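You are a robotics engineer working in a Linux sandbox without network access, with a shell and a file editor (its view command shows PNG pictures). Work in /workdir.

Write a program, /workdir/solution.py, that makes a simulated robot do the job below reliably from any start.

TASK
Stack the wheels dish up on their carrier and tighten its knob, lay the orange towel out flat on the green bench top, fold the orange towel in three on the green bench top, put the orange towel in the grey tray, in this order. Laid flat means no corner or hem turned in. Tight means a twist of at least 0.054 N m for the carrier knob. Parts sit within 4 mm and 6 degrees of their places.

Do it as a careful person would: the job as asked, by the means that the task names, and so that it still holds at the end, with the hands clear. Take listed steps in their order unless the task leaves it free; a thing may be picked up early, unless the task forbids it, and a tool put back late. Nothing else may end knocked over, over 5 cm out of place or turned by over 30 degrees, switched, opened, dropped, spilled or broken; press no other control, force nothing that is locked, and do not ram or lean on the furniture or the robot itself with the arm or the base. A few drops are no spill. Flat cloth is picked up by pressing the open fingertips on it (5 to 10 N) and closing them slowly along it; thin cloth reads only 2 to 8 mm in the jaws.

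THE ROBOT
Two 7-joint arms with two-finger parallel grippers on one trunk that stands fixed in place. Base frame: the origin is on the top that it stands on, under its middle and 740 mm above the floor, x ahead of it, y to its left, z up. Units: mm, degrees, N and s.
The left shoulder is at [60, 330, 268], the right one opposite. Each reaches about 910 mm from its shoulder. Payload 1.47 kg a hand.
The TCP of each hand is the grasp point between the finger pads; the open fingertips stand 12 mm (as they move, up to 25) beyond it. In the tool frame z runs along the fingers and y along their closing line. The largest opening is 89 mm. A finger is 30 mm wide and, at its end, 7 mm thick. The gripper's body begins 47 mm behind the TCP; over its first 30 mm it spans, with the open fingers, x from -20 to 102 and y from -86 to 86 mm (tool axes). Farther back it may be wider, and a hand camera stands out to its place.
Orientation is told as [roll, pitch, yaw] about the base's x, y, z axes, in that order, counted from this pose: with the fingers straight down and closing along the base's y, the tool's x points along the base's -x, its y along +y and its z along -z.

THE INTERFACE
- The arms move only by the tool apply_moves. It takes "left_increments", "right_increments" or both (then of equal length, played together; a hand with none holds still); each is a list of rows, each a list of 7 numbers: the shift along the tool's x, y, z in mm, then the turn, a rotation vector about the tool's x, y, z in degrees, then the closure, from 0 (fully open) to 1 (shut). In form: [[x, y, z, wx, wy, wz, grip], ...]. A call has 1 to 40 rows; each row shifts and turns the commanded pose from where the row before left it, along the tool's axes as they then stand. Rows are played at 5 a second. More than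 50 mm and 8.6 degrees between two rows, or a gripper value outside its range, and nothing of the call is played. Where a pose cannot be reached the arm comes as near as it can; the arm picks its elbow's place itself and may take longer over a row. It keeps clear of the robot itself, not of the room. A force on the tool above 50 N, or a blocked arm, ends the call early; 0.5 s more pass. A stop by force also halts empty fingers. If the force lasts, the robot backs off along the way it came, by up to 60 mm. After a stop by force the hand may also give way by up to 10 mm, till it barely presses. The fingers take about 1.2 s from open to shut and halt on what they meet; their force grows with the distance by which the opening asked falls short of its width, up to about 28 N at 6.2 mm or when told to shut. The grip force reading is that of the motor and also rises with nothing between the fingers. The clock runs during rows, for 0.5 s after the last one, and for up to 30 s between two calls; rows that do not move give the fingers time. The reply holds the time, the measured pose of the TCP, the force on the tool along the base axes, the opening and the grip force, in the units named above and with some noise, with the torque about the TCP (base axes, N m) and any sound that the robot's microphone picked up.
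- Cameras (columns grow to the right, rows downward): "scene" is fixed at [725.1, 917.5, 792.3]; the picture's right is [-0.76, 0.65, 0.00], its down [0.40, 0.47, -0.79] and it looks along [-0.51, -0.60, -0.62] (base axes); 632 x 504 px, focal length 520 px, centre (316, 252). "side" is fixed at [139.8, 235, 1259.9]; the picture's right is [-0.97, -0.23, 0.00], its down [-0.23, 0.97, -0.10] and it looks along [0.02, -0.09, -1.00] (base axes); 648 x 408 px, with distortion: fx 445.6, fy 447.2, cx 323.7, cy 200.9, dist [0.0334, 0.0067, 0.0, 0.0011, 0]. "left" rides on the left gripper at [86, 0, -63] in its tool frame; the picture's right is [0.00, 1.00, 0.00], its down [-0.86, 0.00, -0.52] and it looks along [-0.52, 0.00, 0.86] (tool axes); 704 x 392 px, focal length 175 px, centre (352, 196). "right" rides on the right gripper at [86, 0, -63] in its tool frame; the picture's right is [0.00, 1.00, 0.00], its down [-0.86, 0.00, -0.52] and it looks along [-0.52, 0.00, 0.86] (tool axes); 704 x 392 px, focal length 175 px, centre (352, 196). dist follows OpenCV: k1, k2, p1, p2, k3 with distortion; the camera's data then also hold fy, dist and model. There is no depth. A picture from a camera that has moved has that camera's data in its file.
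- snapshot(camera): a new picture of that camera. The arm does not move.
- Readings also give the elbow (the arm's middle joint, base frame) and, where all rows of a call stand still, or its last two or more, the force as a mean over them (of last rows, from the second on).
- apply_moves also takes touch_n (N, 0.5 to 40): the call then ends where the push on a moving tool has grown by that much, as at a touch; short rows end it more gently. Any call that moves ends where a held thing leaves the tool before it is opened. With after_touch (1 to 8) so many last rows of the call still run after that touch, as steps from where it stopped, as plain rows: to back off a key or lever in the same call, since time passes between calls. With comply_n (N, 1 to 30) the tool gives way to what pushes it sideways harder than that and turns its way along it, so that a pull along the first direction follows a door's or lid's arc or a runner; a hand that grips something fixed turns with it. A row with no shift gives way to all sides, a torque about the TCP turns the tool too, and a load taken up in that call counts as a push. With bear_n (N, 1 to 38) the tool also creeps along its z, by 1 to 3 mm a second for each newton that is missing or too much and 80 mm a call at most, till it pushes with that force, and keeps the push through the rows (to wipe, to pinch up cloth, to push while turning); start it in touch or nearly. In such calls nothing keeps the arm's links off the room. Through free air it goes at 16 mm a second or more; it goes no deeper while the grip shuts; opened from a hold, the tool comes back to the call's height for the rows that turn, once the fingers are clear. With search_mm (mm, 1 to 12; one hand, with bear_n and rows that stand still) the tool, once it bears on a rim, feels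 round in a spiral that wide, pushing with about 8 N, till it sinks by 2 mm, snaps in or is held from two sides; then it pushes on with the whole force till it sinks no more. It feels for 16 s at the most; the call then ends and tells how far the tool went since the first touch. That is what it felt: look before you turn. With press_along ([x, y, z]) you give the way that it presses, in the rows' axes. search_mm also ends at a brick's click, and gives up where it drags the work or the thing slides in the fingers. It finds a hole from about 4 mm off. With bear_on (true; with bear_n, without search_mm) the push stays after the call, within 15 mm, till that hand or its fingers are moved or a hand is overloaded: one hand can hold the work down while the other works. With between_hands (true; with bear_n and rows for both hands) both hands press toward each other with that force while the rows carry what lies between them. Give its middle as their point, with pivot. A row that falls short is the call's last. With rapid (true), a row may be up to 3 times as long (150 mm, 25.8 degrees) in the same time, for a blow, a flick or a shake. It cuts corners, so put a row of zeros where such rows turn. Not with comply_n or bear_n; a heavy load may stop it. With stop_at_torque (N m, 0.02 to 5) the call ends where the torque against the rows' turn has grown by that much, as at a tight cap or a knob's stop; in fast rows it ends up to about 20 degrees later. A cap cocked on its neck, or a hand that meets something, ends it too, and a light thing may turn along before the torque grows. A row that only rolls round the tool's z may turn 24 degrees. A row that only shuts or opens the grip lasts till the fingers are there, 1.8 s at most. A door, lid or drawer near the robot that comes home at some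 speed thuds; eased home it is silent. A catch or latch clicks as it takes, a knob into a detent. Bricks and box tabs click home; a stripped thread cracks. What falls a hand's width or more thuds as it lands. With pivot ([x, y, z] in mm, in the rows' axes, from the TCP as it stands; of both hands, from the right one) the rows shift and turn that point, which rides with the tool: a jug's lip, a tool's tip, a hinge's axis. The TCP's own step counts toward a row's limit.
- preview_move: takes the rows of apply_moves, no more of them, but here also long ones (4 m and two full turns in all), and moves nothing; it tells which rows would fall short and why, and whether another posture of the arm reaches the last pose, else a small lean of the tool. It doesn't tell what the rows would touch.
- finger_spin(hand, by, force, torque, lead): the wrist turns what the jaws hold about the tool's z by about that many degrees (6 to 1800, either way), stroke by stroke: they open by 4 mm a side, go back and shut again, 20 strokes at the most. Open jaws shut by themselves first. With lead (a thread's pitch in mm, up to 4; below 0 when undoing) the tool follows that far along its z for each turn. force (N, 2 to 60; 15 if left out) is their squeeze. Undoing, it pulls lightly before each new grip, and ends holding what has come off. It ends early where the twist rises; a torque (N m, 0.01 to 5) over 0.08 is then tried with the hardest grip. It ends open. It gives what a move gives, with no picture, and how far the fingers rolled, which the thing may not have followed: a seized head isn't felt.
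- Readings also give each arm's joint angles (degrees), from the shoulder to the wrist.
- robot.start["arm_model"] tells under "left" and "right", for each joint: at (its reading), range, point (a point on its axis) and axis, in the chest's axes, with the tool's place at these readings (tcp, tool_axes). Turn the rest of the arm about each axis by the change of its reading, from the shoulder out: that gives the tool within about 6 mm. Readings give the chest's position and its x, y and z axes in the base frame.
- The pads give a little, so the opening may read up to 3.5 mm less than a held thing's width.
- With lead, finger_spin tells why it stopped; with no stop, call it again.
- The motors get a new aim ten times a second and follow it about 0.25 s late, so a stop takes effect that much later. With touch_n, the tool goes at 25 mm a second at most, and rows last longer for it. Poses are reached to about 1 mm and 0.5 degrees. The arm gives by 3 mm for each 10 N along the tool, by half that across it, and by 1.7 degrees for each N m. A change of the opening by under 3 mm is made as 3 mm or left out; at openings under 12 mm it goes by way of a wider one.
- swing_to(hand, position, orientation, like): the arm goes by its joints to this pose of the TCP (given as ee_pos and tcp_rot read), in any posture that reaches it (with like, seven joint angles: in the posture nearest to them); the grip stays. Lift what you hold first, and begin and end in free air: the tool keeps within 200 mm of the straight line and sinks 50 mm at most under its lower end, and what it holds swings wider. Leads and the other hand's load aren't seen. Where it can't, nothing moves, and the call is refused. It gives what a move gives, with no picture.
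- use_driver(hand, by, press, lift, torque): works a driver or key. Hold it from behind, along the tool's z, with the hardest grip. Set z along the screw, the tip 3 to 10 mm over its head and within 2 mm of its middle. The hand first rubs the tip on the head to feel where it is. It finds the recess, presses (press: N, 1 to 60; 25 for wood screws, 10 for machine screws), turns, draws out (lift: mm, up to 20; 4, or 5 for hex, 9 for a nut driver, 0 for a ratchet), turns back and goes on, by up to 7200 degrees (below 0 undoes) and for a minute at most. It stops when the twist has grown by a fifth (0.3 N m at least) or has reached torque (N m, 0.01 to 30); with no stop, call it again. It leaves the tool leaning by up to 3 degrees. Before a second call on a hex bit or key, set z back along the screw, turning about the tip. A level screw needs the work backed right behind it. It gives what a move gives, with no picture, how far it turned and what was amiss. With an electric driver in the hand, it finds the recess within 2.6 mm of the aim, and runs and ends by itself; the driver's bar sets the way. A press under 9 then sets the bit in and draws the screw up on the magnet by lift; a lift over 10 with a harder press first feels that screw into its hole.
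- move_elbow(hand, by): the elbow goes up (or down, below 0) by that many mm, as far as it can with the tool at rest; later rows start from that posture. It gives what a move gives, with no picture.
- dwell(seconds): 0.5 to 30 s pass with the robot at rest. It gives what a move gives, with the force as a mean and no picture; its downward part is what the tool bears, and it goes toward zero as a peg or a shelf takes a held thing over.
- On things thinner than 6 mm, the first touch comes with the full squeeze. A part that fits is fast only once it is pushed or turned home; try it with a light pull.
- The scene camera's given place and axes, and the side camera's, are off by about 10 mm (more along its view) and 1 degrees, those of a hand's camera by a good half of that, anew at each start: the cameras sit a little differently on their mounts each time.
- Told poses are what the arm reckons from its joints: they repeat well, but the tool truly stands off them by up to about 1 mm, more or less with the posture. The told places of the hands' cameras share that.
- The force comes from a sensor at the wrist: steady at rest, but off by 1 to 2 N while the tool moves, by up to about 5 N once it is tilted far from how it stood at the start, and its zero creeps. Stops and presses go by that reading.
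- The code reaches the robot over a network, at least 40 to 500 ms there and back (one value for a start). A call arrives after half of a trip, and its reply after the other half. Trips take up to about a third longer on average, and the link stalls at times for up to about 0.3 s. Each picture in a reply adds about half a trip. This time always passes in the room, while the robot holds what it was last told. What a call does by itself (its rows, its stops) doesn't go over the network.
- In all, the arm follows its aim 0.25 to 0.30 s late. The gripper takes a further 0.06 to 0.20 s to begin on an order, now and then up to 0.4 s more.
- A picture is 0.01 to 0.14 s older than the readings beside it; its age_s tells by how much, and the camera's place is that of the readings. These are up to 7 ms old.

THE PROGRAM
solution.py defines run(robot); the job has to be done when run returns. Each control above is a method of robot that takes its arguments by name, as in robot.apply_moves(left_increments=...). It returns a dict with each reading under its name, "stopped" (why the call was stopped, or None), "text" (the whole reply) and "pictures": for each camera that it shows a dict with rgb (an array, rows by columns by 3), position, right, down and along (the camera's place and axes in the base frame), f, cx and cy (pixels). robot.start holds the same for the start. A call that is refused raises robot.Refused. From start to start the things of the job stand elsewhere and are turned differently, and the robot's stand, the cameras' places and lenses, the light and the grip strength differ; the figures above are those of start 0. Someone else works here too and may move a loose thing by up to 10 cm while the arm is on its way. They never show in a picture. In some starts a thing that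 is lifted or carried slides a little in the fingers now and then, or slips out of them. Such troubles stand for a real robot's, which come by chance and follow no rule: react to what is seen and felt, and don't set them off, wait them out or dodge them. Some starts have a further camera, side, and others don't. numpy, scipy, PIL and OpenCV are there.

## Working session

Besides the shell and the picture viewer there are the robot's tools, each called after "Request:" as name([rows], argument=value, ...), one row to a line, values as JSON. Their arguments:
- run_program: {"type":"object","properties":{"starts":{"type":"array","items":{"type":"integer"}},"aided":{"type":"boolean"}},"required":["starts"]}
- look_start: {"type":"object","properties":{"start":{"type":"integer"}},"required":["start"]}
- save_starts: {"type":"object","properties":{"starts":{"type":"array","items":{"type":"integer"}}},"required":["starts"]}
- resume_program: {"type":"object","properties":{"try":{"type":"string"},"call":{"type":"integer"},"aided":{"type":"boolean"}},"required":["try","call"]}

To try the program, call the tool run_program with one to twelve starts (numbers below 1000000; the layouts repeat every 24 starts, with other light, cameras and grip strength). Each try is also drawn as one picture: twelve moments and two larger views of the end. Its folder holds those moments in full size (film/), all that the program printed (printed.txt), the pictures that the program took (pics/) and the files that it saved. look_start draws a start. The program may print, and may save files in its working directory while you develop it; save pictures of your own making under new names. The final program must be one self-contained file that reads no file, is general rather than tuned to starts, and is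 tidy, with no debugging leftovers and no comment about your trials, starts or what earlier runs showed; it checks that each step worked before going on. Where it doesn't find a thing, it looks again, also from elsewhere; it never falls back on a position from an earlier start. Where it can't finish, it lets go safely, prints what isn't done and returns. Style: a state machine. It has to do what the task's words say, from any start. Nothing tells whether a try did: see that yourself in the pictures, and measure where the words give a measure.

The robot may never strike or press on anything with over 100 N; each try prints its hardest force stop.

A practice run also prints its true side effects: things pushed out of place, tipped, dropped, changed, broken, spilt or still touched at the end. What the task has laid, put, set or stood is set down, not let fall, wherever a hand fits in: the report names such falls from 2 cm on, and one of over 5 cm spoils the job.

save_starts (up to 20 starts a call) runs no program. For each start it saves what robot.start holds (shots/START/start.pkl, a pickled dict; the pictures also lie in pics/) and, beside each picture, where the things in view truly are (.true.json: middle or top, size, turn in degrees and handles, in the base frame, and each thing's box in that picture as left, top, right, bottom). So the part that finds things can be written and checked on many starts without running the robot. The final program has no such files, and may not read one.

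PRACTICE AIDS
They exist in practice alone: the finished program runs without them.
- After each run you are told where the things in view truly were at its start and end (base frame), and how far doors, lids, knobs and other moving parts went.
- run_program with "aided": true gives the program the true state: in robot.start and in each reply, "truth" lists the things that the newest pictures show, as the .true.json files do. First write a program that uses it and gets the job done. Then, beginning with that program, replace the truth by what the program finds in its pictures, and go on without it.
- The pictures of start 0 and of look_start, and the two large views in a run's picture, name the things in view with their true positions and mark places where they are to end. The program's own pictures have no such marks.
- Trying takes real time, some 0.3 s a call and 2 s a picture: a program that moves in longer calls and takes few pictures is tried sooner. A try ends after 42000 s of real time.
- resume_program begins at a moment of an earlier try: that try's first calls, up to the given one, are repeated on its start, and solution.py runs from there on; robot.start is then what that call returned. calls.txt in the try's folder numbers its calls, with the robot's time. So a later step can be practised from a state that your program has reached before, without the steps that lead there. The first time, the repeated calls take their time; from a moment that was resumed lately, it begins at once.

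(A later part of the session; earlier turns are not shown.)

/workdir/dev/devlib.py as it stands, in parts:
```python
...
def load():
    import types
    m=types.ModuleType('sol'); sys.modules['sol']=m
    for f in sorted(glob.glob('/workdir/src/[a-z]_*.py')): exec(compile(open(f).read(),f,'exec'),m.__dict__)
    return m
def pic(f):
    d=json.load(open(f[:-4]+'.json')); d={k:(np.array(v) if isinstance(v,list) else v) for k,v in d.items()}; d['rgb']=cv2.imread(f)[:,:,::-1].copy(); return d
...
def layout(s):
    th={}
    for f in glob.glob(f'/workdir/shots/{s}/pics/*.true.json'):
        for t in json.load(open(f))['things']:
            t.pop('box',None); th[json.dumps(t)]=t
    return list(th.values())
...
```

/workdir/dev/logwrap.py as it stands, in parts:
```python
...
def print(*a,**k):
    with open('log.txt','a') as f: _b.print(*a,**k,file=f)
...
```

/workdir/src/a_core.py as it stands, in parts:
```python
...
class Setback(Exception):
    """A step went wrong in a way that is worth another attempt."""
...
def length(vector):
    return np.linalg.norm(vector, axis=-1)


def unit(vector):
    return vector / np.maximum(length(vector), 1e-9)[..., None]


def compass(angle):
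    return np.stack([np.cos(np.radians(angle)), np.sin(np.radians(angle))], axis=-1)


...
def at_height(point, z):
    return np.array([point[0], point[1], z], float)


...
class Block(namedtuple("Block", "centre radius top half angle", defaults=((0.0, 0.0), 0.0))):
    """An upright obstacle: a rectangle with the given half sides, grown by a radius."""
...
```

View /workdir/tmp/a.png

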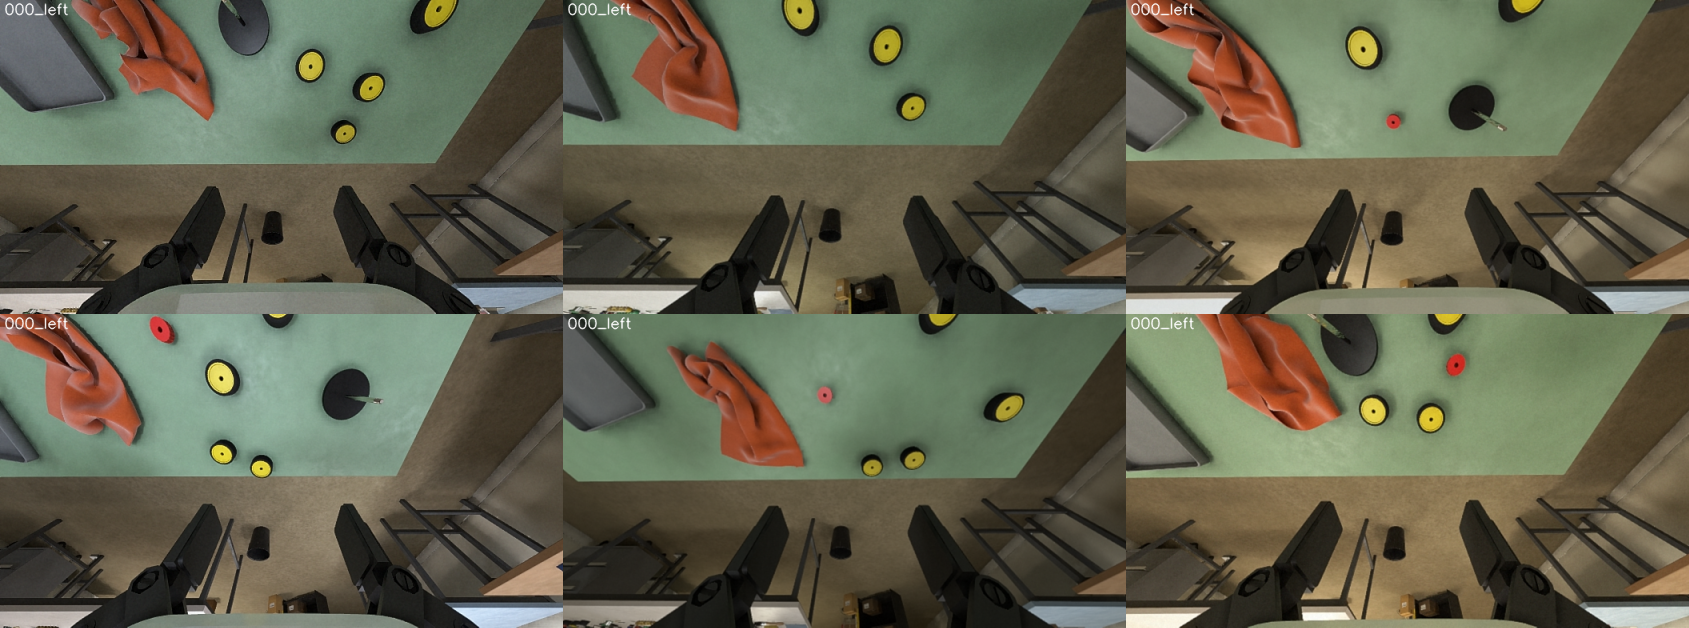

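```bash
cd /workdir; cat > src/b_vision.py <<'EOF'


# ------------------------------------------------------------------------------------ vision

class View:
    """A picture with its camera, corrected by `mount` (shift and rotation vector, camera axes)."""

    def __init__(self, picture, mount=np.zeros(6)):
        self.picture = picture
        self.position, self.axes = mounted(*told_place(picture), mount)
        self.focal = np.array([picture["f"], picture.get("fy", picture["f"])])
        self.middle = np.array([picture["cx"], picture["cy"]]) - 0.5
        image = cv2.GaussianBlur(np.asarray(picture["rgb"], np.float32), (0, 0), 0.7)
        self.red, self.green, self.blue = cv2.split(image)

    def project(self, points):
        local = (points - self.position) @ self.axes
        return self.middle + self.focal * local[..., :2] / np.maximum(local[..., 2:], 1.0)

    def on_plane(self, pixels, z):
        """Where the rays through these pixels meet the level z, in plan."""
        flat = (np.asarray(pixels, float) - self.middle) / self.focal
        rays = flat @ self.axes[:, :2].T + self.axes[:, 2]
        return self.position[:2] + rays[..., :2] * (z - self.position[2]) / np.minimum(rays[..., 2:], -1e-3)

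    def sample(self, image, points, outside=np.nan):
        pixels = np.clip(self.project(points), -1e4, 1e4).astype(np.float32)
        grid = pixels.reshape(pixels.shape[0], -1, 2)
        values = cv2.remap(np.asarray(image, np.float32), grid, None, cv2.INTER_LINEAR, borderValue=outside)
        return values.reshape(pixels.shape[:-1])

    def greenness(self):
        return np.clip(np.minimum(2 * self.green - self.red - self.blue, 5 * (self.green - self.red)), 0, None)

    def warmth(self):
        return (self.red - self.green - 0.6 * np.maximum(self.green - self.blue, 0)) / (self.red + 15)

    def bench_mask(self):
        return (self.greenness() > 0.17 * self.green + 2) & (self.blue > 0.55 * self.green) & (self.green > 35)

    def hub_mask(self):
        return (self.blue < 0.6 * self.green - 8) & (self.green > 0.76 * self.red) & (self.green < 1.1 * self.red)

    def knob_mask(self):
        return (self.warmth() > 0.28) & (self.green - self.blue < 0.16 * (self.red - self.blue))

    def towel_mask(self):
        return self.warmth() > 0.15


def told_place(picture):
    axes = np.column_stack([picture["right"], picture["down"], picture["along"]])
    return np.array(picture["position"], float), axes


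def mounted(position, axes, mount):
    return position + axes @ mount[:3], axes @ Rotation.from_rotvec(mount[3:], degrees=True).as_matrix()


def blobs(mask, least):
    """The pixels (column, row) of each patch of the mask, the largest first."""
    _, labels, stats, _ = cv2.connectedComponentsWithStats(mask.astype(np.uint8))
    sizes = stats[1:, cv2.CC_STAT_AREA]
    return [np.argwhere(labels == index + 1)[:, ::-1] for index in np.argsort(-sizes)[:20] if sizes[index] >= least]


def level_grid(low, high, cell, z):
    x, y = np.meshgrid(np.arange(low[0], high[0], cell), np.arange(low[1], high[1], cell))
    return np.stack([x, y, np.full_like(x, z)], -1)


Fit = namedtuple("Fit", "centre angle grown share")


def round_rim(radius):
    normals = compass(np.arange(0.0, 360.0, 4.0))
    return radius * normals, normals


def oblong_rim(long_side, short_side):
    points, normals = [], []
    for angle in (0.0, 90.0, 180.0, 270.0):
        for t in np.linspace(-0.85, 0.85, 22):
            points.append((compass(angle) + t * compass(angle + 90)) * [long_side / 2, short_side / 2])
            normals.append(compass(angle))
    return np.array(points), np.array(normals)


def turned(points, angle):
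    return np.asarray(points) @ np.array([compass(angle), compass(angle + 90)])


def fit_prism(view, feature, rim, heights, centre, angle=0.0, reach=8.0):
    """Fit the silhouette of an upright prism to where `feature` falls off most steeply outward."""
    centre, grown, share = np.array(centre[:2], float), 0.0, 0.0
    for span in (reach, reach / 2, 0.0):
        arms, normals = turned(rim[0], angle), turned(rim[1], angle)
        facing = ((view.position[:2] - centre - arms) * normals).sum(1) > 0
        points = np.column_stack([centre + arms, np.where(facing, *heights)])
        outward = np.column_stack([normals, np.zeros(len(normals))])
        per_mm = np.maximum(length(view.project(points + outward) - view.project(points)), 0.1)
        offsets = np.maximum(span, 2.5 / per_mm)[:, None] * np.linspace(-1, 1, 41)
        profile = view.sample(feature, points[:, None] + offsets[..., None] * outward[:, None])
        fall = np.nan_to_num(profile[:, :-4] - profile[:, 4:]).clip(0)
        steepest = fall.argmax(1)
        near = np.abs(offsets[:, 2:-2] - offsets[np.arange(len(fall)), steepest + 2][:, None]) * per_mm[:, None] < 2.0
        mass = (fall - 0.5 * fall.max(1, keepdims=True)).clip(0) * near + 1e-9
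        found = (mass * offsets[:, 2:-2]).sum(1) / mass.sum(1)
        slope = fall.max(1) / ((offsets[:, 4] - offsets[:, 0]) * per_mm)
        clear = slope > max(0.3 * np.percentile(slope, 75), 2.5)
        if clear.sum() < 12:
            return Fit(centre, angle, grown, 0.0)
        lever = np.radians(arms[:, 0] * normals[:, 1] - arms[:, 1] * normals[:, 0])
        terms = np.column_stack([normals, lever, np.ones(len(normals))])
        change, scale = np.zeros(4), np.maximum(0.5, 0.6 / per_mm)
        for softness in (8.0, 4.0, 2.0, 1.0, 1.0, 1.0):
            weights = clear / scale ** 2 / (1 + ((found - terms @ change) / (softness * scale)) ** 2) ** 2
            prior = np.diag([1e-6, 1e-6, 1e-6, 0.02 * weights.sum() + 1e-6])
            change = np.linalg.solve(terms.T * weights @ terms + prior, terms.T * weights @ found)
        centre, angle, grown = centre + change[:2], angle + change[2], change[3]
        share = np.mean(clear & (np.abs(found - terms @ change) < 1.6 * scale))
    return Fit(centre, angle, grown, share)


def fit_hub(view, centre, z=HUB_HEIGHT):
    return fit_prism(view, view.red + view.green - 1.5 * view.blue, round_rim(HUB_RADIUS), (z, z), centre, reach=6.0)


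def fit_knob(view, centre, z=0.0):
    return fit_prism(view, view.red - view.green, round_rim(KNOB_RADIUS), (z, z + KNOB_HEIGHT), centre, reach=6.0)


def fit_foot(view, centre):
    return fit_prism(view, -view.green - 2 * view.greenness(), round_rim(FOOT_RADIUS), (0.0, FOOT_HEIGHT), centre)


class Bench:
    """The outline of the green top, as far as the views show it."""

    def __init__(self, views):
        points = [view.on_plane(patch, 0.0) for view in views for patch in blobs(view.bench_mask(), 1500)]
        if not points:
            raise Setback("the bench top is not in view")
        points = np.concatenate(points)
        points = points[length(points) < 1500].astype(np.float32)
        self.corners = cv2.convexHull(points)[:, 0].astype(float)
        self.inward = turned(unit(np.roll(self.corners, -1, 0) - self.corners), 90.0)
        self.low, self.high = self.corners.min(0), self.corners.max(0)

    def margin(self, points):
        """How far inside the outline the points lie."""
        return (points[..., :2] @ self.inward.T - (self.corners * self.inward).sum(1)).min(-1)


def find_hubs(view, bench):
    """Fits of the yellow hubs of wheels that lie on the bench."""
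    fits = []
    for patch in blobs(view.hub_mask(), 25):
        points = view.on_plane(patch, HUB_HEIGHT)
        centre = (points.min(0) + points.max(0)) / 2
        if bench.margin(centre) > -10 and 28 < np.ptp(points, axis=0).max() < 65:
            fit = fit_hub(view, centre)
            if fit.share > 0.6 and abs(fit.grown) < 2.5 and all(length(fit.centre - f.centre) > 30 for f in fits):
                fits.append(fit)
    return fits


def find_knob(view, bench):
    fits = []
    for patch in blobs(view.knob_mask(), 15):
        points = view.on_plane(patch, KNOB_HEIGHT / 2)
        if bench.margin(points.mean(0)) > -10 and 18 < np.ptp(points, axis=0).max() < 75:
            fit = fit_knob(view, points.mean(0))
            top = np.column_stack([fit.centre + round_rim(10.0)[0], np.full(90, KNOB_HEIGHT)])
            if fit.share > 0.55 and abs(fit.grown) < 3.0 and view.sample(view.knob_mask(), top, 0.0).mean() > 0.7:
                fits.append(fit)
    return max(fits, key=lambda fit: fit.share, default=None)


def find_foot(view, bench):
    """The fit of the carrier's dark round foot."""
    cell = 3.0
    grid = level_grid(bench.low, bench.high, cell, 0.0)
    plain = ~view.bench_mask() & ~view.towel_mask() & (view.green < 135)
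    covered = np.minimum(view.sample(plain, grid, 0.0), view.sample(plain, grid + [0, 0, FOOT_HEIGHT], 0.0)) > 0.5
    covered = cv2.morphologyEx(covered.astype(np.uint8), cv2.MORPH_CLOSE, np.ones((7, 7)))
    depth = cell * cv2.distanceTransform(covered * (bench.margin(grid) > 0).astype(np.uint8), cv2.DIST_L2, 5)
    peaks = (depth == cv2.dilate(depth, np.ones((9, 9)))) & (np.abs(depth - FOOT_RADIUS) < 9)
    fits = [fit_foot(view, point) for point in grid[peaks][:25]
            if min(block.gap(point) for block in TRUNK + PEDESTALS) > FOOT_RADIUS - 10]
    return max((fit for fit in fits if fit.share > 0.55 and abs(fit.grown) < 3.0),
               key=lambda fit: fit.share, default=None)


def find_tray(view, bench):
    cell = 6.0
    grid = level_grid(bench.low, bench.high, cell, TRAY_HEIGHT - 5)
    grey = ~view.bench_mask() & (view.green > 40) & (np.abs(view.red - view.blue) < 0.3 * view.green)
    evidence = view.sample(grey * 1.0 - view.bench_mask(), grid, 0.0) * (bench.margin(grid) > 0)
    patch = level_grid((-216, -216), (217, 217), cell, 0.0)
    best = (-math.inf, None, None)
    for angle in np.arange(-90.0, 90.0, 4.0):
        gap = Block((0, 0), 0.0, 0.0, (TRAY_LENGTH / 2, TRAY_WIDTH / 2), angle).gap(patch)
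        inside, around = gap < 0, (gap >= 0) & (gap < 22)
        match = cv2.filter2D(evidence, -1, inside / inside.sum() - around / around.sum(), borderType=0)
        if match.max() > best[0]:
            best = (match.max(), grid.reshape(-1, 3)[match.argmax()], angle)
    fit = fit_prism(view, -150 * view.greenness() / (view.green + 20), oblong_rim(TRAY_LENGTH, TRAY_WIDTH),
                    (0.0, TRAY_HEIGHT), best[1], best[2], reach=20.0)
    return fit if best[0] > 1.1 and fit.share > 0.5 and abs(fit.grown) < 8.0 else None


class HandEye:
    """Works out how the hand cameras really sit, from hubs seen from several poses."""

    SPREAD = np.array([6.0, 6.0, 8.0, 0.8, 0.8, 0.8])

    def __init__(self):
        self.mount = {hand: np.zeros(6) for hand in HANDS}
        self.marks = {hand: [] for hand in HANDS}
        self.sightings = {hand: [] for hand in HANDS}

    def is_known(self, hand):
        return len(self.sightings[hand]) >= 2 * len(self.marks[hand]) + 2

    def learn(self, hand, view, fits):
        marks = self.marks[hand]
        for fit in fits:
            if fit.share < 0.85:
                continue
            gate = (0.03 if self.is_known(hand) else 0.12) * length(at_height(fit.centre, 0) - view.position)
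            gaps = [length(mark - fit.centre) for mark in marks] + [gate]
            index = int(np.argmin(gaps))
            if index == len(marks):
                marks.append(fit.centre)
            pixel = view.project(at_height(fit.centre, HUB_HEIGHT))
            self.sightings[hand].append((index, *told_place(view.picture), pixel))
        if len(self.sightings[hand]) > len(marks):
            self.solve(hand, view)

    def solve(self, hand, lens):
        index, positions, axes, pixels = (np.array(column) for column in zip(*self.sightings[hand]))

        def misses(unknowns):
            places, turns = mounted(positions, axes, unknowns[:6])
            hubs = np.column_stack([unknowns[6:].reshape(-1, 2)[index], np.full(len(index), HUB_HEIGHT)])
            local = ((hubs - places)[:, None] @ turns)[:, 0]
            miss = (lens.middle + lens.focal * local[:, :2] / local[:, 2:] - pixels) / (0.25 + 40.0 / local[:, 2:])
            return np.concatenate([miss.ravel(), unknowns[:6] / self.SPREAD])

        guess = np.concatenate([self.mount[hand], np.ravel(self.marks[hand])])
        answer = least_squares(misses, guess, loss="soft_l1", f_scale=2.0, max_nfev=25).x
        self.mount[hand], self.marks[hand] = answer[:6], list(answer[6:].reshape(-1, 2))
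EOF
cat > tmp/v1.py <<'EOF'
import sys,time; sys.path.insert(0,'dev')
from devlib import *
S=load()
for s in range(20):
    d=pickle.load(open(f'shots/{s}/start.pkl','rb')); L=layout(s); T=lambda n:[np.array(t['centre'][:2]) for t in L if t['name']==n and 'centre' in t]
    V=[S.View(d['pictures'][c]) for c in('left','right','scene')]; t0=time.time(); B=S.Bench(V); o=f'{s} '
    for v in V:
        e=lambda f,n:'-' if f is None else '%d/%.1f/%.1f'%(min(S.length(f.centre-t) for t in T(n)),f.grown,f.share)
        H=S.find_hubs(v,B)
        o+=f"| W{len(H)} {max([min(S.length(f.centre-t) for t in T('dish wheel')) for f in H]+[0]):.0f} K {e(S.find_knob(v,B),'carrier knob')} C {e(S.find_foot(v,B),'wheel carrier')} T {e(S.find_tray(v,B),'grey tray')} "
    print(o,round(time.time()-t0,1))
for run in('runs/004_start13','runs/002_start8'):
    HE=S.HandEye(); h='right' if '13' in run else 'left'; fs=sorted(glob.glob(run+f'/pics/*{h}.png')); B=S.Bench([S.View(pic(run+'/pics/000_scene.png'))])
    if '002' in run:
        for f in fs[:5]:
            v=S.View(pic(f),HE.mount[h]); HE.learn(h,v,S.find_hubs(v,B))
        print(HE.mount[h],HE.marks[h])
        for f in fs[:7]:
            v=S.View(pic(f),HE.mount[h]); print(f[-12:],[(x.centre,round(x.grown,2),round(x.share,2)) for x in S.find_hubs(v,B)+[S.find_foot(v,B),S.find_knob(v,B)] if x])
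EOF
python3 tmp/v1.py | sed 's/np.float64//g; s/array//g'
```

```text
0 | W3 5 K - C - T - | W2 17 K 14/-2.2/1.0 C 11/-2.2/1.0 T 7/-3.4/0.6 | W4 16 K 13/-1.8/1.0 C 16/-0.5/1.0 T 35/-1.4/0.8  0.9
1 | W4 6 K - C - T - | W3 12 K - C 11/-1.5/0.8 T - | W4 28 K 21/-2.5/0.9 C 20/-2.3/1.0 T 12/-1.1/0.8  0.7
2 | W1 11 K - C 9/0.2/1.0 T - | W1 20 K - C 10/-2.5/1.0 T - | W3 11 K 12/-2.5/1.0 C 8/-1.2/1.0 T 6/-1.1/0.8  0.5
3 | W3 6 K - C - T - | W3 3 K - C - T 2/-1.0/0.6 | W4 45 K - C 40/-2.5/1.0 T 29/-1.2/0.8  0.6
4 | W3 11 K 4/-1.7/1.0 C - T - | W2 7 K 6/-2.4/1.0 C - T - | W4 13 K 12/-2.0/1.0 C 12/-1.2/1.0 T 6/-1.8/0.7  0.6
5 | W4 12 K 7/-2.1/1.0 C - T - | W2 6 K - C 6/-1.4/1.0 T 8/-2.7/0.6 | W4 20 K 23/-2.1/1.0 C 16/-0.3/1.0 T 23/0.1/0.7  0.6
6 | W3 10 K - C 9/-0.0/0.8 T - | W4 13 K - C 10/-1.8/1.0 T - | W4 32 K 32/-3.0/1.0 C 27/-2.8/1.0 T 25/-2.6/0.7  0.6
7 | W1 1 K 2/-1.7/1.0 C 2/-1.6/1.0 T - | W2 13 K 10/-2.5/1.0 C 10/-2.3/1.0 T 14/-3.0/0.7 | W4 8 K 8/-2.1/1.0 C 6/-1.5/1.0 T 17/-0.3/1.0  0.5
8 | W2 7 K - C 4/-0.6/1.0 T - | W2 12 K - C 10/-1.5/1.0 T 13/-1.8/0.6 | W4 8 K 8/-2.2/1.0 C 6/-1.1/1.0 T 11/-2.3/1.0  0.6
9 | W3 3 K 4/-1.4/1.0 C 1/-0.7/1.0 T - | W3 10 K - C - T - | W4 24 K 22/-2.4/1.0 C - T 10/-0.6/0.7  0.6
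10 | W2 8 K 9/-1.9/1.0 C 9/-1.4/1.0 T - | W2 9 K - C 4/-0.7/1.0 T 4/-1.5/0.8 | W4 27 K - C 21/-1.2/1.0 T 22/-1.5/1.0  1.1
11 | W3 6 K 3/-0.7/1.0 C - T - | W2 13 K 20/-1.8/1.0 C - T - | W4 38 K 34/-2.5/1.0 C 38/-0.7/1.0 T 13/-2.1/1.0  0.9
12 | W3 17 K 3/-0.3/1.0 C - T - | W4 9 K 7/-2.4/1.0 C - T 7/-2.6/0.6 | W4 28 K 16/-2.5/1.0 C 13/-2.1/1.0 T 14/-1.7/0.8  0.6
13 | W1 4 K - C 5/-0.2/1.0 T - | W1 4 K 2/-1.7/1.0 C 5/-1.7/1.0 T 9/0.3/0.6 | W4 12 K 10/-2.5/1.0 C 8/-1.4/1.0 T 4/0.3/0.7  0.6
14 | W2 12 K 12/-1.8/1.0 C - T - | W2 21 K - C - T 11/-0.4/0.7 | W4 59 K - C 52/-0.3/1.0 T 47/1.5/1.0  0.7
15 | W1 5 K - C 3/-1.7/1.0 T - | W2 10 K 10/-1.6/1.0 C 11/-1.7/1.0 T 10/-2.9/0.7 | W4 10 K 5/-2.8/1.0 C 10/-1.6/0.7 T 10/0.1/0.9  0.6
16 | W2 9 K 9/-1.0/1.0 C 10/-0.5/0.7 T - | W3 24 K - C 17/-2.3/1.0 T 11/-2.8/0.7 | W4 13 K 14/-2.0/1.0 C 11/-1.6/1.0 T 15/-3.4/1.0  0.6
17 | W3 2 K - C 3/0.1/0.7 T - | W3 22 K - C 14/-2.3/1.0 T 6/-2.6/0.7 | W4 10 K - C 5/-1.7/1.0 T 10/-3.6/0.9  1.0
18 | W3 10 K - C - T - | W3 8 K - C 6/-1.6/1.0 T 5/-1.6/0.6 | W4 27 K 33/-2.3/1.0 C 32/-0.5/1.0 T -  0.6
19 | W3 10 K - C - T - | W3 8 K 7/-1.7/1.0 C 4/-1.4/1.0 T 5/-2.3/0.6 | W4 31 K - C 474/-0.2/0.6 T 16/-1.7/0.8  0.5
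[ 2.4  0.4  5.4 -0.1  0.3  0.4] [([276.8, 103.7]), ([397. , 412.1])]
000_left.png [(([276.8, 103.7]), (0.61), (1.0)), (([397. , 411.9]), (0.52), (1.0)), (([385.7, 270. ]), (-1.12), (1.0))]
004_left.png [(([276.8, 103.7]), (0.32), (1.0)), (([397.1, 412.1]), (0.6), (1.0)), (([385.5, 270.1]), (-1.22), (0.97))]
007_left.png [(([276.8, 103.8]), (0.24), (1.0)), (([397.1, 412.1]), (0.62), (1.0)), (([385.4, 270.1]), (-1.36), (0.98))]
012_left.png [(([396.9, 412. ]), (0.41), (1.0))]
014_left.png [(([397.2, 412.2]), (0.35), (1.0))]
016_left.png [(([397.4, 412.2]), (0.35), (1.0))]
019_left.png [(([201.6, 355.9]), (0.67), (1.0))]
```

```bash
cd /workdir && ls -la . src dev runs tmp | head -150 && cat src/a_core.py
```

```text
.:
total 48
drwxr-xr-x  9 agent agent 4096 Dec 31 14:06 .
drwxr-xr-x 22 root  root  4096 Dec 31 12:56 ..
drwxr-xr-x  2 agent agent 4096 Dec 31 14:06 dev
drwxr-xr-x  2 agent agent 4096 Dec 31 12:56 pics
drwxr-xr-x 15 agent agent 4096 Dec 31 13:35 runs
drwxr-xr-x 22 agent agent 4096 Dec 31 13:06 shots
-rw-r--r--  1 agent agent 8839 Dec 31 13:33 solution.py
drwxr-xr-x  2 agent agent 4096 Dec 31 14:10 src
drwxr-xr-x  3 agent agent 4096 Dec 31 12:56 start0
drwxr-xr-x  2 agent agent 4096 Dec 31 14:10 tmp

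dev:
total 40
drwxr-xr-x 2 agent agent 4096 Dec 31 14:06 .
drwxr-xr-x 9 agent agent 4096 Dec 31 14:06 ..
-rw-r--r-- 1 agent agent 3578 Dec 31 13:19 base0.py
-rw-r--r-- 1 agent agent 1490 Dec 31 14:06 devlib.py
-rw-r--r-- 1 agent agent 1134 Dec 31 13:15 e1.py
-rw-r--r-- 1 agent agent 1796 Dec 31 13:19 e2.py
-rw-r--r-- 1 agent agent 4382 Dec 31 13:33 e3.py
-rw-r--r-- 1 agent agent  879 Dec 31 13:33 logwrap.py
-rw-r--r-- 1 agent agent  627 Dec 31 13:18 mont.py

runs:
total 60
drwxr-xr-x 15 agent agent 4096 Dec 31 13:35 .
drwxr-xr-x  9 agent agent 4096 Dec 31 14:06 ..
drwxr-xr-x  4 agent agent 4096 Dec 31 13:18 002_start8
drwxr-xr-x  4 agent agent 4096 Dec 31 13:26 003_start12
drwxr-xr-x  4 agent agent 4096 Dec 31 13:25 003_start14
drwxr-xr-x  4 agent agent 4096 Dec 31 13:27 003_start19
drwxr-xr-x  4 agent agent 4096 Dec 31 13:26 003_start8
drwxr-xr-x  4 agent agent 4096 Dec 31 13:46 004_start104
drwxr-xr-x  4 agent agent 4096 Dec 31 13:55 004_start11
drwxr-xr-x  4 agent agent 4096 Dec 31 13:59 004_start13
drwxr-xr-x  4 agent agent 4096 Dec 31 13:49 004_start19
drwxr-xr-x  4 agent agent 4096 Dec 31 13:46 004_start32
drwxr-xr-x  4 agent agent 4096 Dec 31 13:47 004_start56
drwxr-xr-x  4 agent agent 4096 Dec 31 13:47 004_start8
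drwxr-xr-x  4 agent agent 4096 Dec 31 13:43 004_start80

src:
total 44
drwxr-xr-x 2 agent agent  4096 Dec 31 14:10 .
drwxr-xr-x 9 agent agent  4096 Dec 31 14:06 ..
-rw-r--r-- 1 agent agent 17323 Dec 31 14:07 a_core.py
-rw-r--r-- 1 agent agent 12338 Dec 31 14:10 b_vision.py

tmp:
total 10688
drwxr-xr-x 2 agent agent    4096 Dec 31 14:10 .
drwxr-xr-x 9 agent agent    4096 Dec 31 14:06 ..
-rw-r--r-- 1 agent agent 1474584 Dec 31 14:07 a.png
-rw-r--r-- 1 agent agent  502066 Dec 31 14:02 b.png
-rw-r--r-- 1 agent agent    1014 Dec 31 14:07 col.py
-rw-r--r-- 1 agent agent 2515539 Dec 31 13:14 m0.png
-rw-r--r-- 1 agent agent 2532984 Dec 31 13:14 m12.png
-rw-r--r-- 1 agent agent 1242821 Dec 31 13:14 m18.png
-rw-r--r-- 1 agent agent 2639960 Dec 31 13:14 m6.png
-rw-r--r-- 1 agent agent     861 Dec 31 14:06 ov.py
-rw-r--r-- 1 agent agent    1326 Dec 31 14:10 v1.py
"""Stack the wheels on their carrier and tighten its knob, then lay the towel out flat, fold it
in three and put it in the tray.

Units are mm, degrees and N, in the base frame. A pose is [x, y, z, heading, lean_x, lean_y]: the
TCP, the compass direction of the hand's camera side, and how far the wrist leans along x and y.
"""
import math
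from collections import Counter, namedtuple
from enum import Enum, auto

import cv2
import numpy as np
from scipy.optimize import least_squares
from scipy.spatial.transform import Rotation

# The robot.
HANDS = ("left", "right")
OTHER = {"left": "right", "right": "left"}
SIDE = {"left": 1.0, "right": -1.0}
SHOULDER = {"left": np.array([60.0, 330.0, 268.0]), "right": np.array([60.0, -330.0, 268.0])}
UPPER_ARM, FOREARM, WRIST_OFFSET, HAND_LENGTH = 297.7, 351.2, 76.0, 247.0
WRIST_SPAN = (142.0, 638.0)  # least and greatest distance from the shoulder to the wrist
ROLL_LIMIT = 168.0
ELBOW_BACK_LIMIT = -112.0  # there is a wall behind the robot
OPEN = 88.9

# The things.
WHEEL_COUNT, WHEEL_RADIUS, WHEEL_HEIGHT = 4, 28.0, 26.0
HUB_RADIUS, HUB_HEIGHT = 22.5, 25.5
KNOB_RADIUS, KNOB_HEIGHT, THREAD_PITCH = 15.0, 18.0, 1.25
FOOT_RADIUS, FOOT_HEIGHT, ROD_TOP = 45.0, 14.0, 127.0
STACK_TOP = FOOT_HEIGHT + WHEEL_COUNT * WHEEL_HEIGHT
TOWEL_LENGTH, TOWEL_WIDTH = 320.0, 255.0
TRAY_LENGTH, TRAY_WIDTH, TRAY_HEIGHT, TRAY_FLOOR = 330.0, 200.0, 25.0, 4.0


class Setback(Exception):
    """A step went wrong in a way that is worth another attempt."""


# ---------------------------------------------------------------------------------- geometry

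def wrap(angle, period=360.0):
    return (angle + period / 2) % period - period / 2


def length(vector):
    return np.linalg.norm(vector, axis=-1)


def unit(vector):
    return vector / np.maximum(length(vector), 1e-9)[..., None]


def compass(angle):
    return np.stack([np.cos(np.radians(angle)), np.sin(np.radians(angle))], axis=-1)


def bearing(vector):
    return np.degrees(np.arctan2(vector[..., 1], vector[..., 0]))


def azimuth(hand, point):
    return bearing(point[..., :2] - SHOULDER[hand][:2])


def at_height(point, z):
    return np.array([point[0], point[1], z], float)


def shifted(pose, shift):
    """The pose moved by an (x, y) or (x, y, z) shift."""
    moved = np.array(pose, float)
    moved[..., :len(shift)] += shift
    return moved


def raised(pose, by):
    return shifted(pose, (0.0, 0.0, by))


def axes_of(pose):
    """The tool's axes, as columns, for one pose or an array of them."""
    flat = np.reshape(pose, (-1, 6))
    cos, sin = compass(flat[:, 3]).T
    zero = np.zeros(len(flat))
    upright = np.stack([cos, sin, zero, sin, -cos, zero, zero, zero, zero - 1], -1).reshape(-1, 3, 3)
    lean = Rotation.from_rotvec(np.stack([-flat[:, 5], flat[:, 4], zero], -1), degrees=True)
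    return (lean.as_matrix() @ upright).reshape(np.shape(pose)[:-1] + (3, 3))


def pose_of(position, axes):
    up = -axes[:, 2]
    lean = unit(up[:2]) * math.degrees(math.atan2(length(up[:2]), up[2]))
    side = Rotation.from_rotvec([lean[1], -lean[0], 0.0], degrees=True).apply(axes[:, 0])
    return np.array([*position, bearing(side), *lean])


def pose_holding(point, offset, heading, lean=(0.0, 0.0)):
    """The pose(s) at which the tool-frame point `offset` lies at `point`."""
    shape = np.broadcast_shapes(np.shape(point)[:-1], np.shape(heading), np.shape(lean)[:-1])
    pose = np.zeros(shape + (6,))
    pose[..., 3], pose[..., 4:] = heading, lean
    pose[..., :3] = point - point_on(pose, offset)
    return pose


def point_on(pose, offset):
    """Where the tool-frame point `offset` lies at this pose."""
    return pose[..., :3] + (axes_of(pose) @ np.asarray(offset, float)[..., None])[..., 0]


def offset_of(pose, point):
    return axes_of(pose).T @ (point - pose[:3])


def tip_length(opening):
    """How far the fingertips stand beyond the TCP; they swing out on 55 mm links."""
    return math.sqrt(55.0 ** 2 - (opening / 2 - 9.0) ** 2) - 30.0


def resampled(path, count):
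    """`count` evenly numbered points along a sequence of poses or points."""
    path = np.asarray(path, float)
    where = np.linspace(0, len(path) - 1, count)
    return np.stack([np.interp(where, np.arange(len(path)), column) for column in path.T], -1)


# --------------------------------------------------------------------------- room for the arms

class Block(namedtuple("Block", "centre radius top half angle", defaults=((0.0, 0.0), 0.0))):
    """An upright obstacle: a rectangle with the given half sides, grown by a radius."""

    def gap(self, points):
        """Distance in plan from the points to the outline, negative inside."""
        along = compass(self.angle)
        x, y = points[..., 0] - self.centre[0], points[..., 1] - self.centre[1]
        u = np.abs(x * along[0] + y * along[1]) - self.half[0]
        v = np.abs(y * along[0] - x * along[1]) - self.half[1]
        return corner_distance(u, v) - self.radius

    def distance(self, points):
        return corner_distance(self.gap(points), points[..., 2] - self.top)


def corner_distance(u, v):
    return np.hypot(np.maximum(u, 0), np.maximum(v, 0)) + np.minimum(np.maximum(u, v), 0)


TRUNK = [Block((0.0, 0.0), 26.0, 1500.0), Block((0.0, 0.0), 48.0, 100.0),
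         Block((-12.0, 0.0), 4.0, 130.0, (78.0, 26.0))]
PEDESTALS = [Block(SHOULDER[hand][:2], radius, top) for hand in HANDS
             for radius, top in ((50.0, 320.0), (64.0, 12.0))]


def hand_balls(opening):
    """Balls [x, y, z, radius] in the tool frame that cover the hand and its camera."""
    y, z = opening / 2, tip_length(opening)
    balls = [(92, 0, -72, 28), (58, 0, -103, 18), (-48, 0, -105, 30),
             (0, 0, -145, 48), (0, 0, -200, 48), (0, 0, -250, 50)]
    for s in (-1, 1):
        balls += [(8, s * (y + 4), z - 7, 7), (-8, s * (y + 4), z - 7, 7), (0, s * (y + 7), z - 30, 15),
                  (0, s * (y + 20), z - 58, 22), (0, s * 25, -85, 38)]
    return np.array(balls, float)


def posture(hand, pose, axes):
    """Wrist and elbow of the elbow-up posture, and the mm of reach that it has to spare."""
    shoulder, tool_z = SHOULDER[hand], axes[..., 2]
    heel = pose[..., :3] - HAND_LENGTH * tool_z
    outward = unit((heel - shoulder) * [1, 1, 0])
    wrist = heel - WRIST_OFFSET * unit(outward - (outward * tool_z).sum(-1, keepdims=True) * tool_z)
    span, ahead = length(wrist - shoulder), ((wrist - shoulder) * outward).sum(-1)
    bend = np.arccos(np.clip((UPPER_ARM ** 2 + span ** 2 - FOREARM ** 2) / (2 * UPPER_ARM * span), -1, 1))
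    rise = (np.arctan2(wrist[..., 2] - shoulder[2], ahead) + bend)[..., None]
    elbow = shoulder + UPPER_ARM * (np.cos(rise) * outward + np.sin(rise) * [0, 0, 1])
    spare = np.minimum.reduce([span - WRIST_SPAN[0], WRIST_SPAN[1] - span, ahead - 110.0,
                               elbow[..., 0] - ELBOW_BACK_LIMIT])
    return wrist, elbow, spare


class Body:
    """One arm as a set of balls, at a pose or an array of poses."""

    def __init__(self, hand, pose, opening):
        self.hand, self.pose = hand, pose
        axes, balls = axes_of(pose), hand_balls(opening)
        wrist, elbow, self.spare = posture(hand, pose, axes)
        links = [wrist + 60.0 * SIDE[hand] * np.cross([0, 0, 1], unit(wrist - SHOULDER[hand]))]
        links += [wrist + t * (elbow - wrist) for t in (0.0, 0.25, 0.5, 0.75, 1.0)]
        links += [elbow + t * (SHOULDER[hand] - elbow) for t in (0.3, 0.6, 1.0)]
        self.in_hand = len(balls)
        self.centres = np.concatenate([pose[..., None, :3] + balls[:, :3] @ np.swapaxes(axes, -1, -2),
                                       np.stack(links, -2)], -2)
        self.radii = np.concatenate([balls[:, 3], [55, 58, 58, 58, 62, 68, 62, 62, 90]])

    def room(self, blocks):
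        """The least margin at each pose: of reach, of wrist roll and to the obstacles."""
        count = self.in_hand
        hand, radii = self.centres[..., :count, :], self.radii[:count]
        heel = hand[..., 5, :]
        margins = [self.spare, ROLL_LIMIT - np.abs(self.pose[..., 3] - azimuth(self.hand, heel)),
                   hand[..., 0, 2] - radii[0], (hand[..., 0] - radii).min(-1) - ELBOW_BACK_LIMIT + 50.0,
                   (length(hand - SHOULDER[self.hand]) - radii).min(-1) - self.radii[-1]]
        margins += [(block.distance(self.centres) - self.radii).min(-1) for block in TRUNK]
        margins += [(block.distance(hand) - radii).min(-1) for block in PEDESTALS + list(blocks)]
        return np.minimum.reduce(margins)

    def gap_to(self, other):
        apart = length(self.centres[..., :, None, :] - other.centres[..., None, :, :])
        return (apart - self.radii[:, None] - other.radii).min((-1, -2))


def easy_lean(hand, points, offset, most=(50.0, 35.0)):
    """The least lean, toward the shoulder or away from it, that brings the points within easy reach."""
    points = np.asarray(points, float)
    amounts = np.arange(-most[0], most[1] + 1.0, 2.5)
    toward = azimuth(hand, points)[..., None]
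    poses = pose_holding(points[..., None, :], offset, toward, compass(toward) * amounts[:, None])
    spare = posture(hand, poses, axes_of(poses))[2]
    best = np.argmax(np.minimum(spare, 22.0) - 0.05 * np.abs(amounts), axis=-1)
    return compass(toward[..., 0]) * amounts[best][..., None]


def arc(hand, start, goal, bulge):
    """Poses from start to goal that go round the shoulder rather than past it."""
    def polar(pose):
        angle = azimuth(hand, pose)
        return [angle, length(pose[:2] - SHOULDER[hand][:2]), pose[2], pose[3],
                pose[4:] @ compass(angle), pose[4:] @ compass(angle + 90)]

    count = 2 + int(max(length(goal[:3] - start[:3]) / 55.0, length(goal[3:] - start[3:]) / 20.0, bulge / 20.0))
    angle, reach, z, heading, out, across = resampled([polar(start), polar(goal)], count).T
    reach = reach + bulge * np.sin(np.linspace(0, math.pi, count))
    lean = compass(angle) * out[:, None] + compass(angle + 90) * across[:, None]
    return np.column_stack([SHOULDER[hand][:2] + compass(angle) * reach[:, None], z, heading, lean])


def routes(hand, start, goal):
    """Ways from start to goal, the shortest first."""
    for level in (0.0, 125.0, 205.0, 280.0):
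        if 0.0 < level <= min(start[2], goal[2]):
            continue
        first, last = (raised(pose, max(0.0, level - pose[2])) for pose in (start, goal))
        climb = resampled([start, first], 1 + math.ceil((first[2] - start[2]) / 55.0))
        sink = resampled([last, goal], 1 + math.ceil((last[2] - goal[2]) / 55.0))
        for bulge in (0.0, 80.0, -80.0, -200.0):
            yield np.concatenate([climb[:-1], arc(hand, first, last, bulge), sink[1:]])


# ------------------------------------------------------------------------------------ motion

class Arms:
    """Moves the two arms by poses in the base frame and keeps their latest readings."""

    def __init__(self, robot):
        self.robot, self.reading = robot, robot.start
        self.aim = {hand: self.pose(hand) for hand in HANDS}
        self.opening = {hand: self.width(hand) for hand in HANDS}

    def pose(self, hand):
        turn = Rotation.from_euler("xyz", self.reading[hand + "_tcp_rot"], degrees=True)
        pose = pose_of(self.reading[hand + "_ee_pos"], turn.as_matrix() * [-1, 1, -1])
        by_joint = azimuth(hand, pose) + SIDE[hand] * self.reading[hand + "_joint angles"][6]
        pose[3] = by_joint + wrap(pose[3] - by_joint)
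        return pose

    def width(self, hand):
        return float(np.clip(self.reading[hand + "_gripper_width"], 0.0, OPEN))

    def force(self, hand):
        return np.array(self.reading.get(hand + "_mean force", self.reading[hand + "_contact_force"]))

    def body(self, hand):
        return Body(hand, self.aim[hand], self.width(hand))

    def note(self, reply, hands=()):
        """Take in a reply. A hand that was stopped or fell short goes on from where it is."""
        self.reading = reply
        for hand in hands:
            pose = self.pose(hand)
            if reply["stopped"] or length(pose - self.aim[hand]) > 8.0:
                self.aim[hand] = pose
        return reply["stopped"]

    def rest(self, seconds):
        self.note(self.robot.dwell(seconds=seconds))

    def follow(self, paths, opening=None, step=40.0, turn=8.0, **options):
        """Lead each hand through its poses, in step with the other. Returns why it stopped, or None.

        `opening` and `step` (mm a row) are one value, or one for each pose.
        """
        count = len(next(iter(paths.values())))
        steps = np.broadcast_to(step, count)
        tracks = {hand: [np.append(self.aim[hand], self.opening[hand])] for hand in paths}
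        for index in range(count):
            goals = {hand: np.append(path[index], self.opening[hand] if opening is None
                                     else np.broadcast_to(opening, count)[index]) for hand, path in paths.items()}
            changes = [goals[hand] - tracks[hand][-1] for hand in paths]
            rows = max(max(length(c[:3]) / steps[index], length(c[3:6]) / turn) for c in changes)
            for hand, track in tracks.items():
                track.extend(resampled([track[-1], goals[hand]], max(1, math.ceil(rows - 1e-6)) + 1)[1:])
        tracks = {hand: np.array(track) for hand, track in tracks.items()}
        for first in range(0, len(next(iter(tracks.values()))) - 1, 40):
            pieces = {hand: track[first:first + 41] for hand, track in tracks.items()}
            rows = {hand + "_increments": self.rows(piece) for hand, piece in pieces.items()}
            reply = self.robot.apply_moves(**rows, **options)
            for hand, piece in pieces.items():
                self.aim[hand], self.opening[hand] = piece[-1, :6], piece[-1, 6]
            if self.note(reply, paths):
                return reply["stopped"]
        return None

    @staticmethod
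    def rows(track):
        axes = axes_of(track[:, :6])
        into_tool = np.swapaxes(axes[:-1], 1, 2)
        shifts = (into_tool @ np.diff(track[:, :3], axis=0)[..., None])[..., 0]
        turns = Rotation.from_matrix(into_tool @ axes[1:]).as_rotvec(degrees=True)
        closures = np.clip(1.0 - track[1:, 6] / OPEN, 0.0, 1.0)
        return np.column_stack([shifts, turns, closures]).round(4).tolist()

    def move(self, hand, *poses, **how):
        return self.follow({hand: poses}, **how)

    def grip(self, hand, opening):
        return self.move(hand, self.aim[hand], opening=opening)

    def settle(self, hand, pose):
        """Go to a nearby pose in free air and work off what the arm lacks of it."""
        self.move(hand, pose, pose, step=15.0)
        for _ in range(2):
            lack = pose - self.pose(hand)
            if length(lack[:2]) < 0.4 and length(lack[4:]) < 0.6:
                break
            self.move(hand, *[self.aim[hand] + 0.8 * lack] * 2)

    def route(self, hand, goal, blocks, opening, other):
        """The first way to the goal with room to spare, else the roomiest: (margin, poses)."""
        best = (-math.inf, None)
        for path in routes(hand, self.aim[hand], goal):
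            body = Body(hand, resampled(path, 2 * len(path) - 1), opening)
            room = np.minimum(body.room(blocks), body.gap_to(other))
            margin = room.min() - min(room[0] - 2.0, room[-1] - 2.0, 12.0)
            if margin > best[0]:
                best = (margin, path)
            if margin >= 0.0:
                break
        return best

    def travel(self, goals, blocks, opening=None, laden=False):
        """Bring one hand or both through free air to their goals."""
        wide = {hand: max(self.width(hand), opening or 0.0) for hand in HANDS}
        now = {hand: self.body(hand) for hand in HANDS}
        then = {hand: Body(hand, goals[hand], wide[hand]) if hand in goals else now[hand] for hand in HANDS}

        def way(hand, bodies):
            return self.route(hand, goals[hand], blocks, wide[hand], bodies[OTHER[hand]])

        late = {hand: way(hand, then) for hand in goals}
        count = max(len(path) for _, path in late.values())
        stages = [{hand: resampled(path, count) for hand, (_, path) in late.items()}]
        margin = min(margin for margin, _ in late.values())
        if len(goals) == 2:
            gaps = Body("left", stages[0]["left"], wide["left"]).gap_to(Body("right", stages[0]["right"], wide["right"]))
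            if gaps.min() < min(gaps[0], gaps[-1], 40.0) - 2.0 or margin < 0.0:
                early = {hand: way(hand, now) for hand in HANDS}
                lead = max(HANDS, key=lambda hand: min(early[hand][0], late[OTHER[hand]][0]))
                margin = min(early[lead][0], late[OTHER[lead]][0])
                stages = [{lead: early[lead][1]}, {OTHER[lead]: late[OTHER[lead]][1]}]
        if margin < -20.0:
            raise Setback("there is no clear way for the arm")
        pace = dict(step=45.0) if laden else dict(step=70.0, turn=23.0, rapid=True)
        for stage in stages:
            stopped = self.follow({hand: path[1:] for hand, path in stage.items()}, opening, **pace)
            if stopped:
                raise Setback(stopped)
        for hand, goal in goals.items():
            if length(self.pose(hand) - goal) > 8.0:
                raise Setback(f"the {hand} arm fell short of its goal")
```

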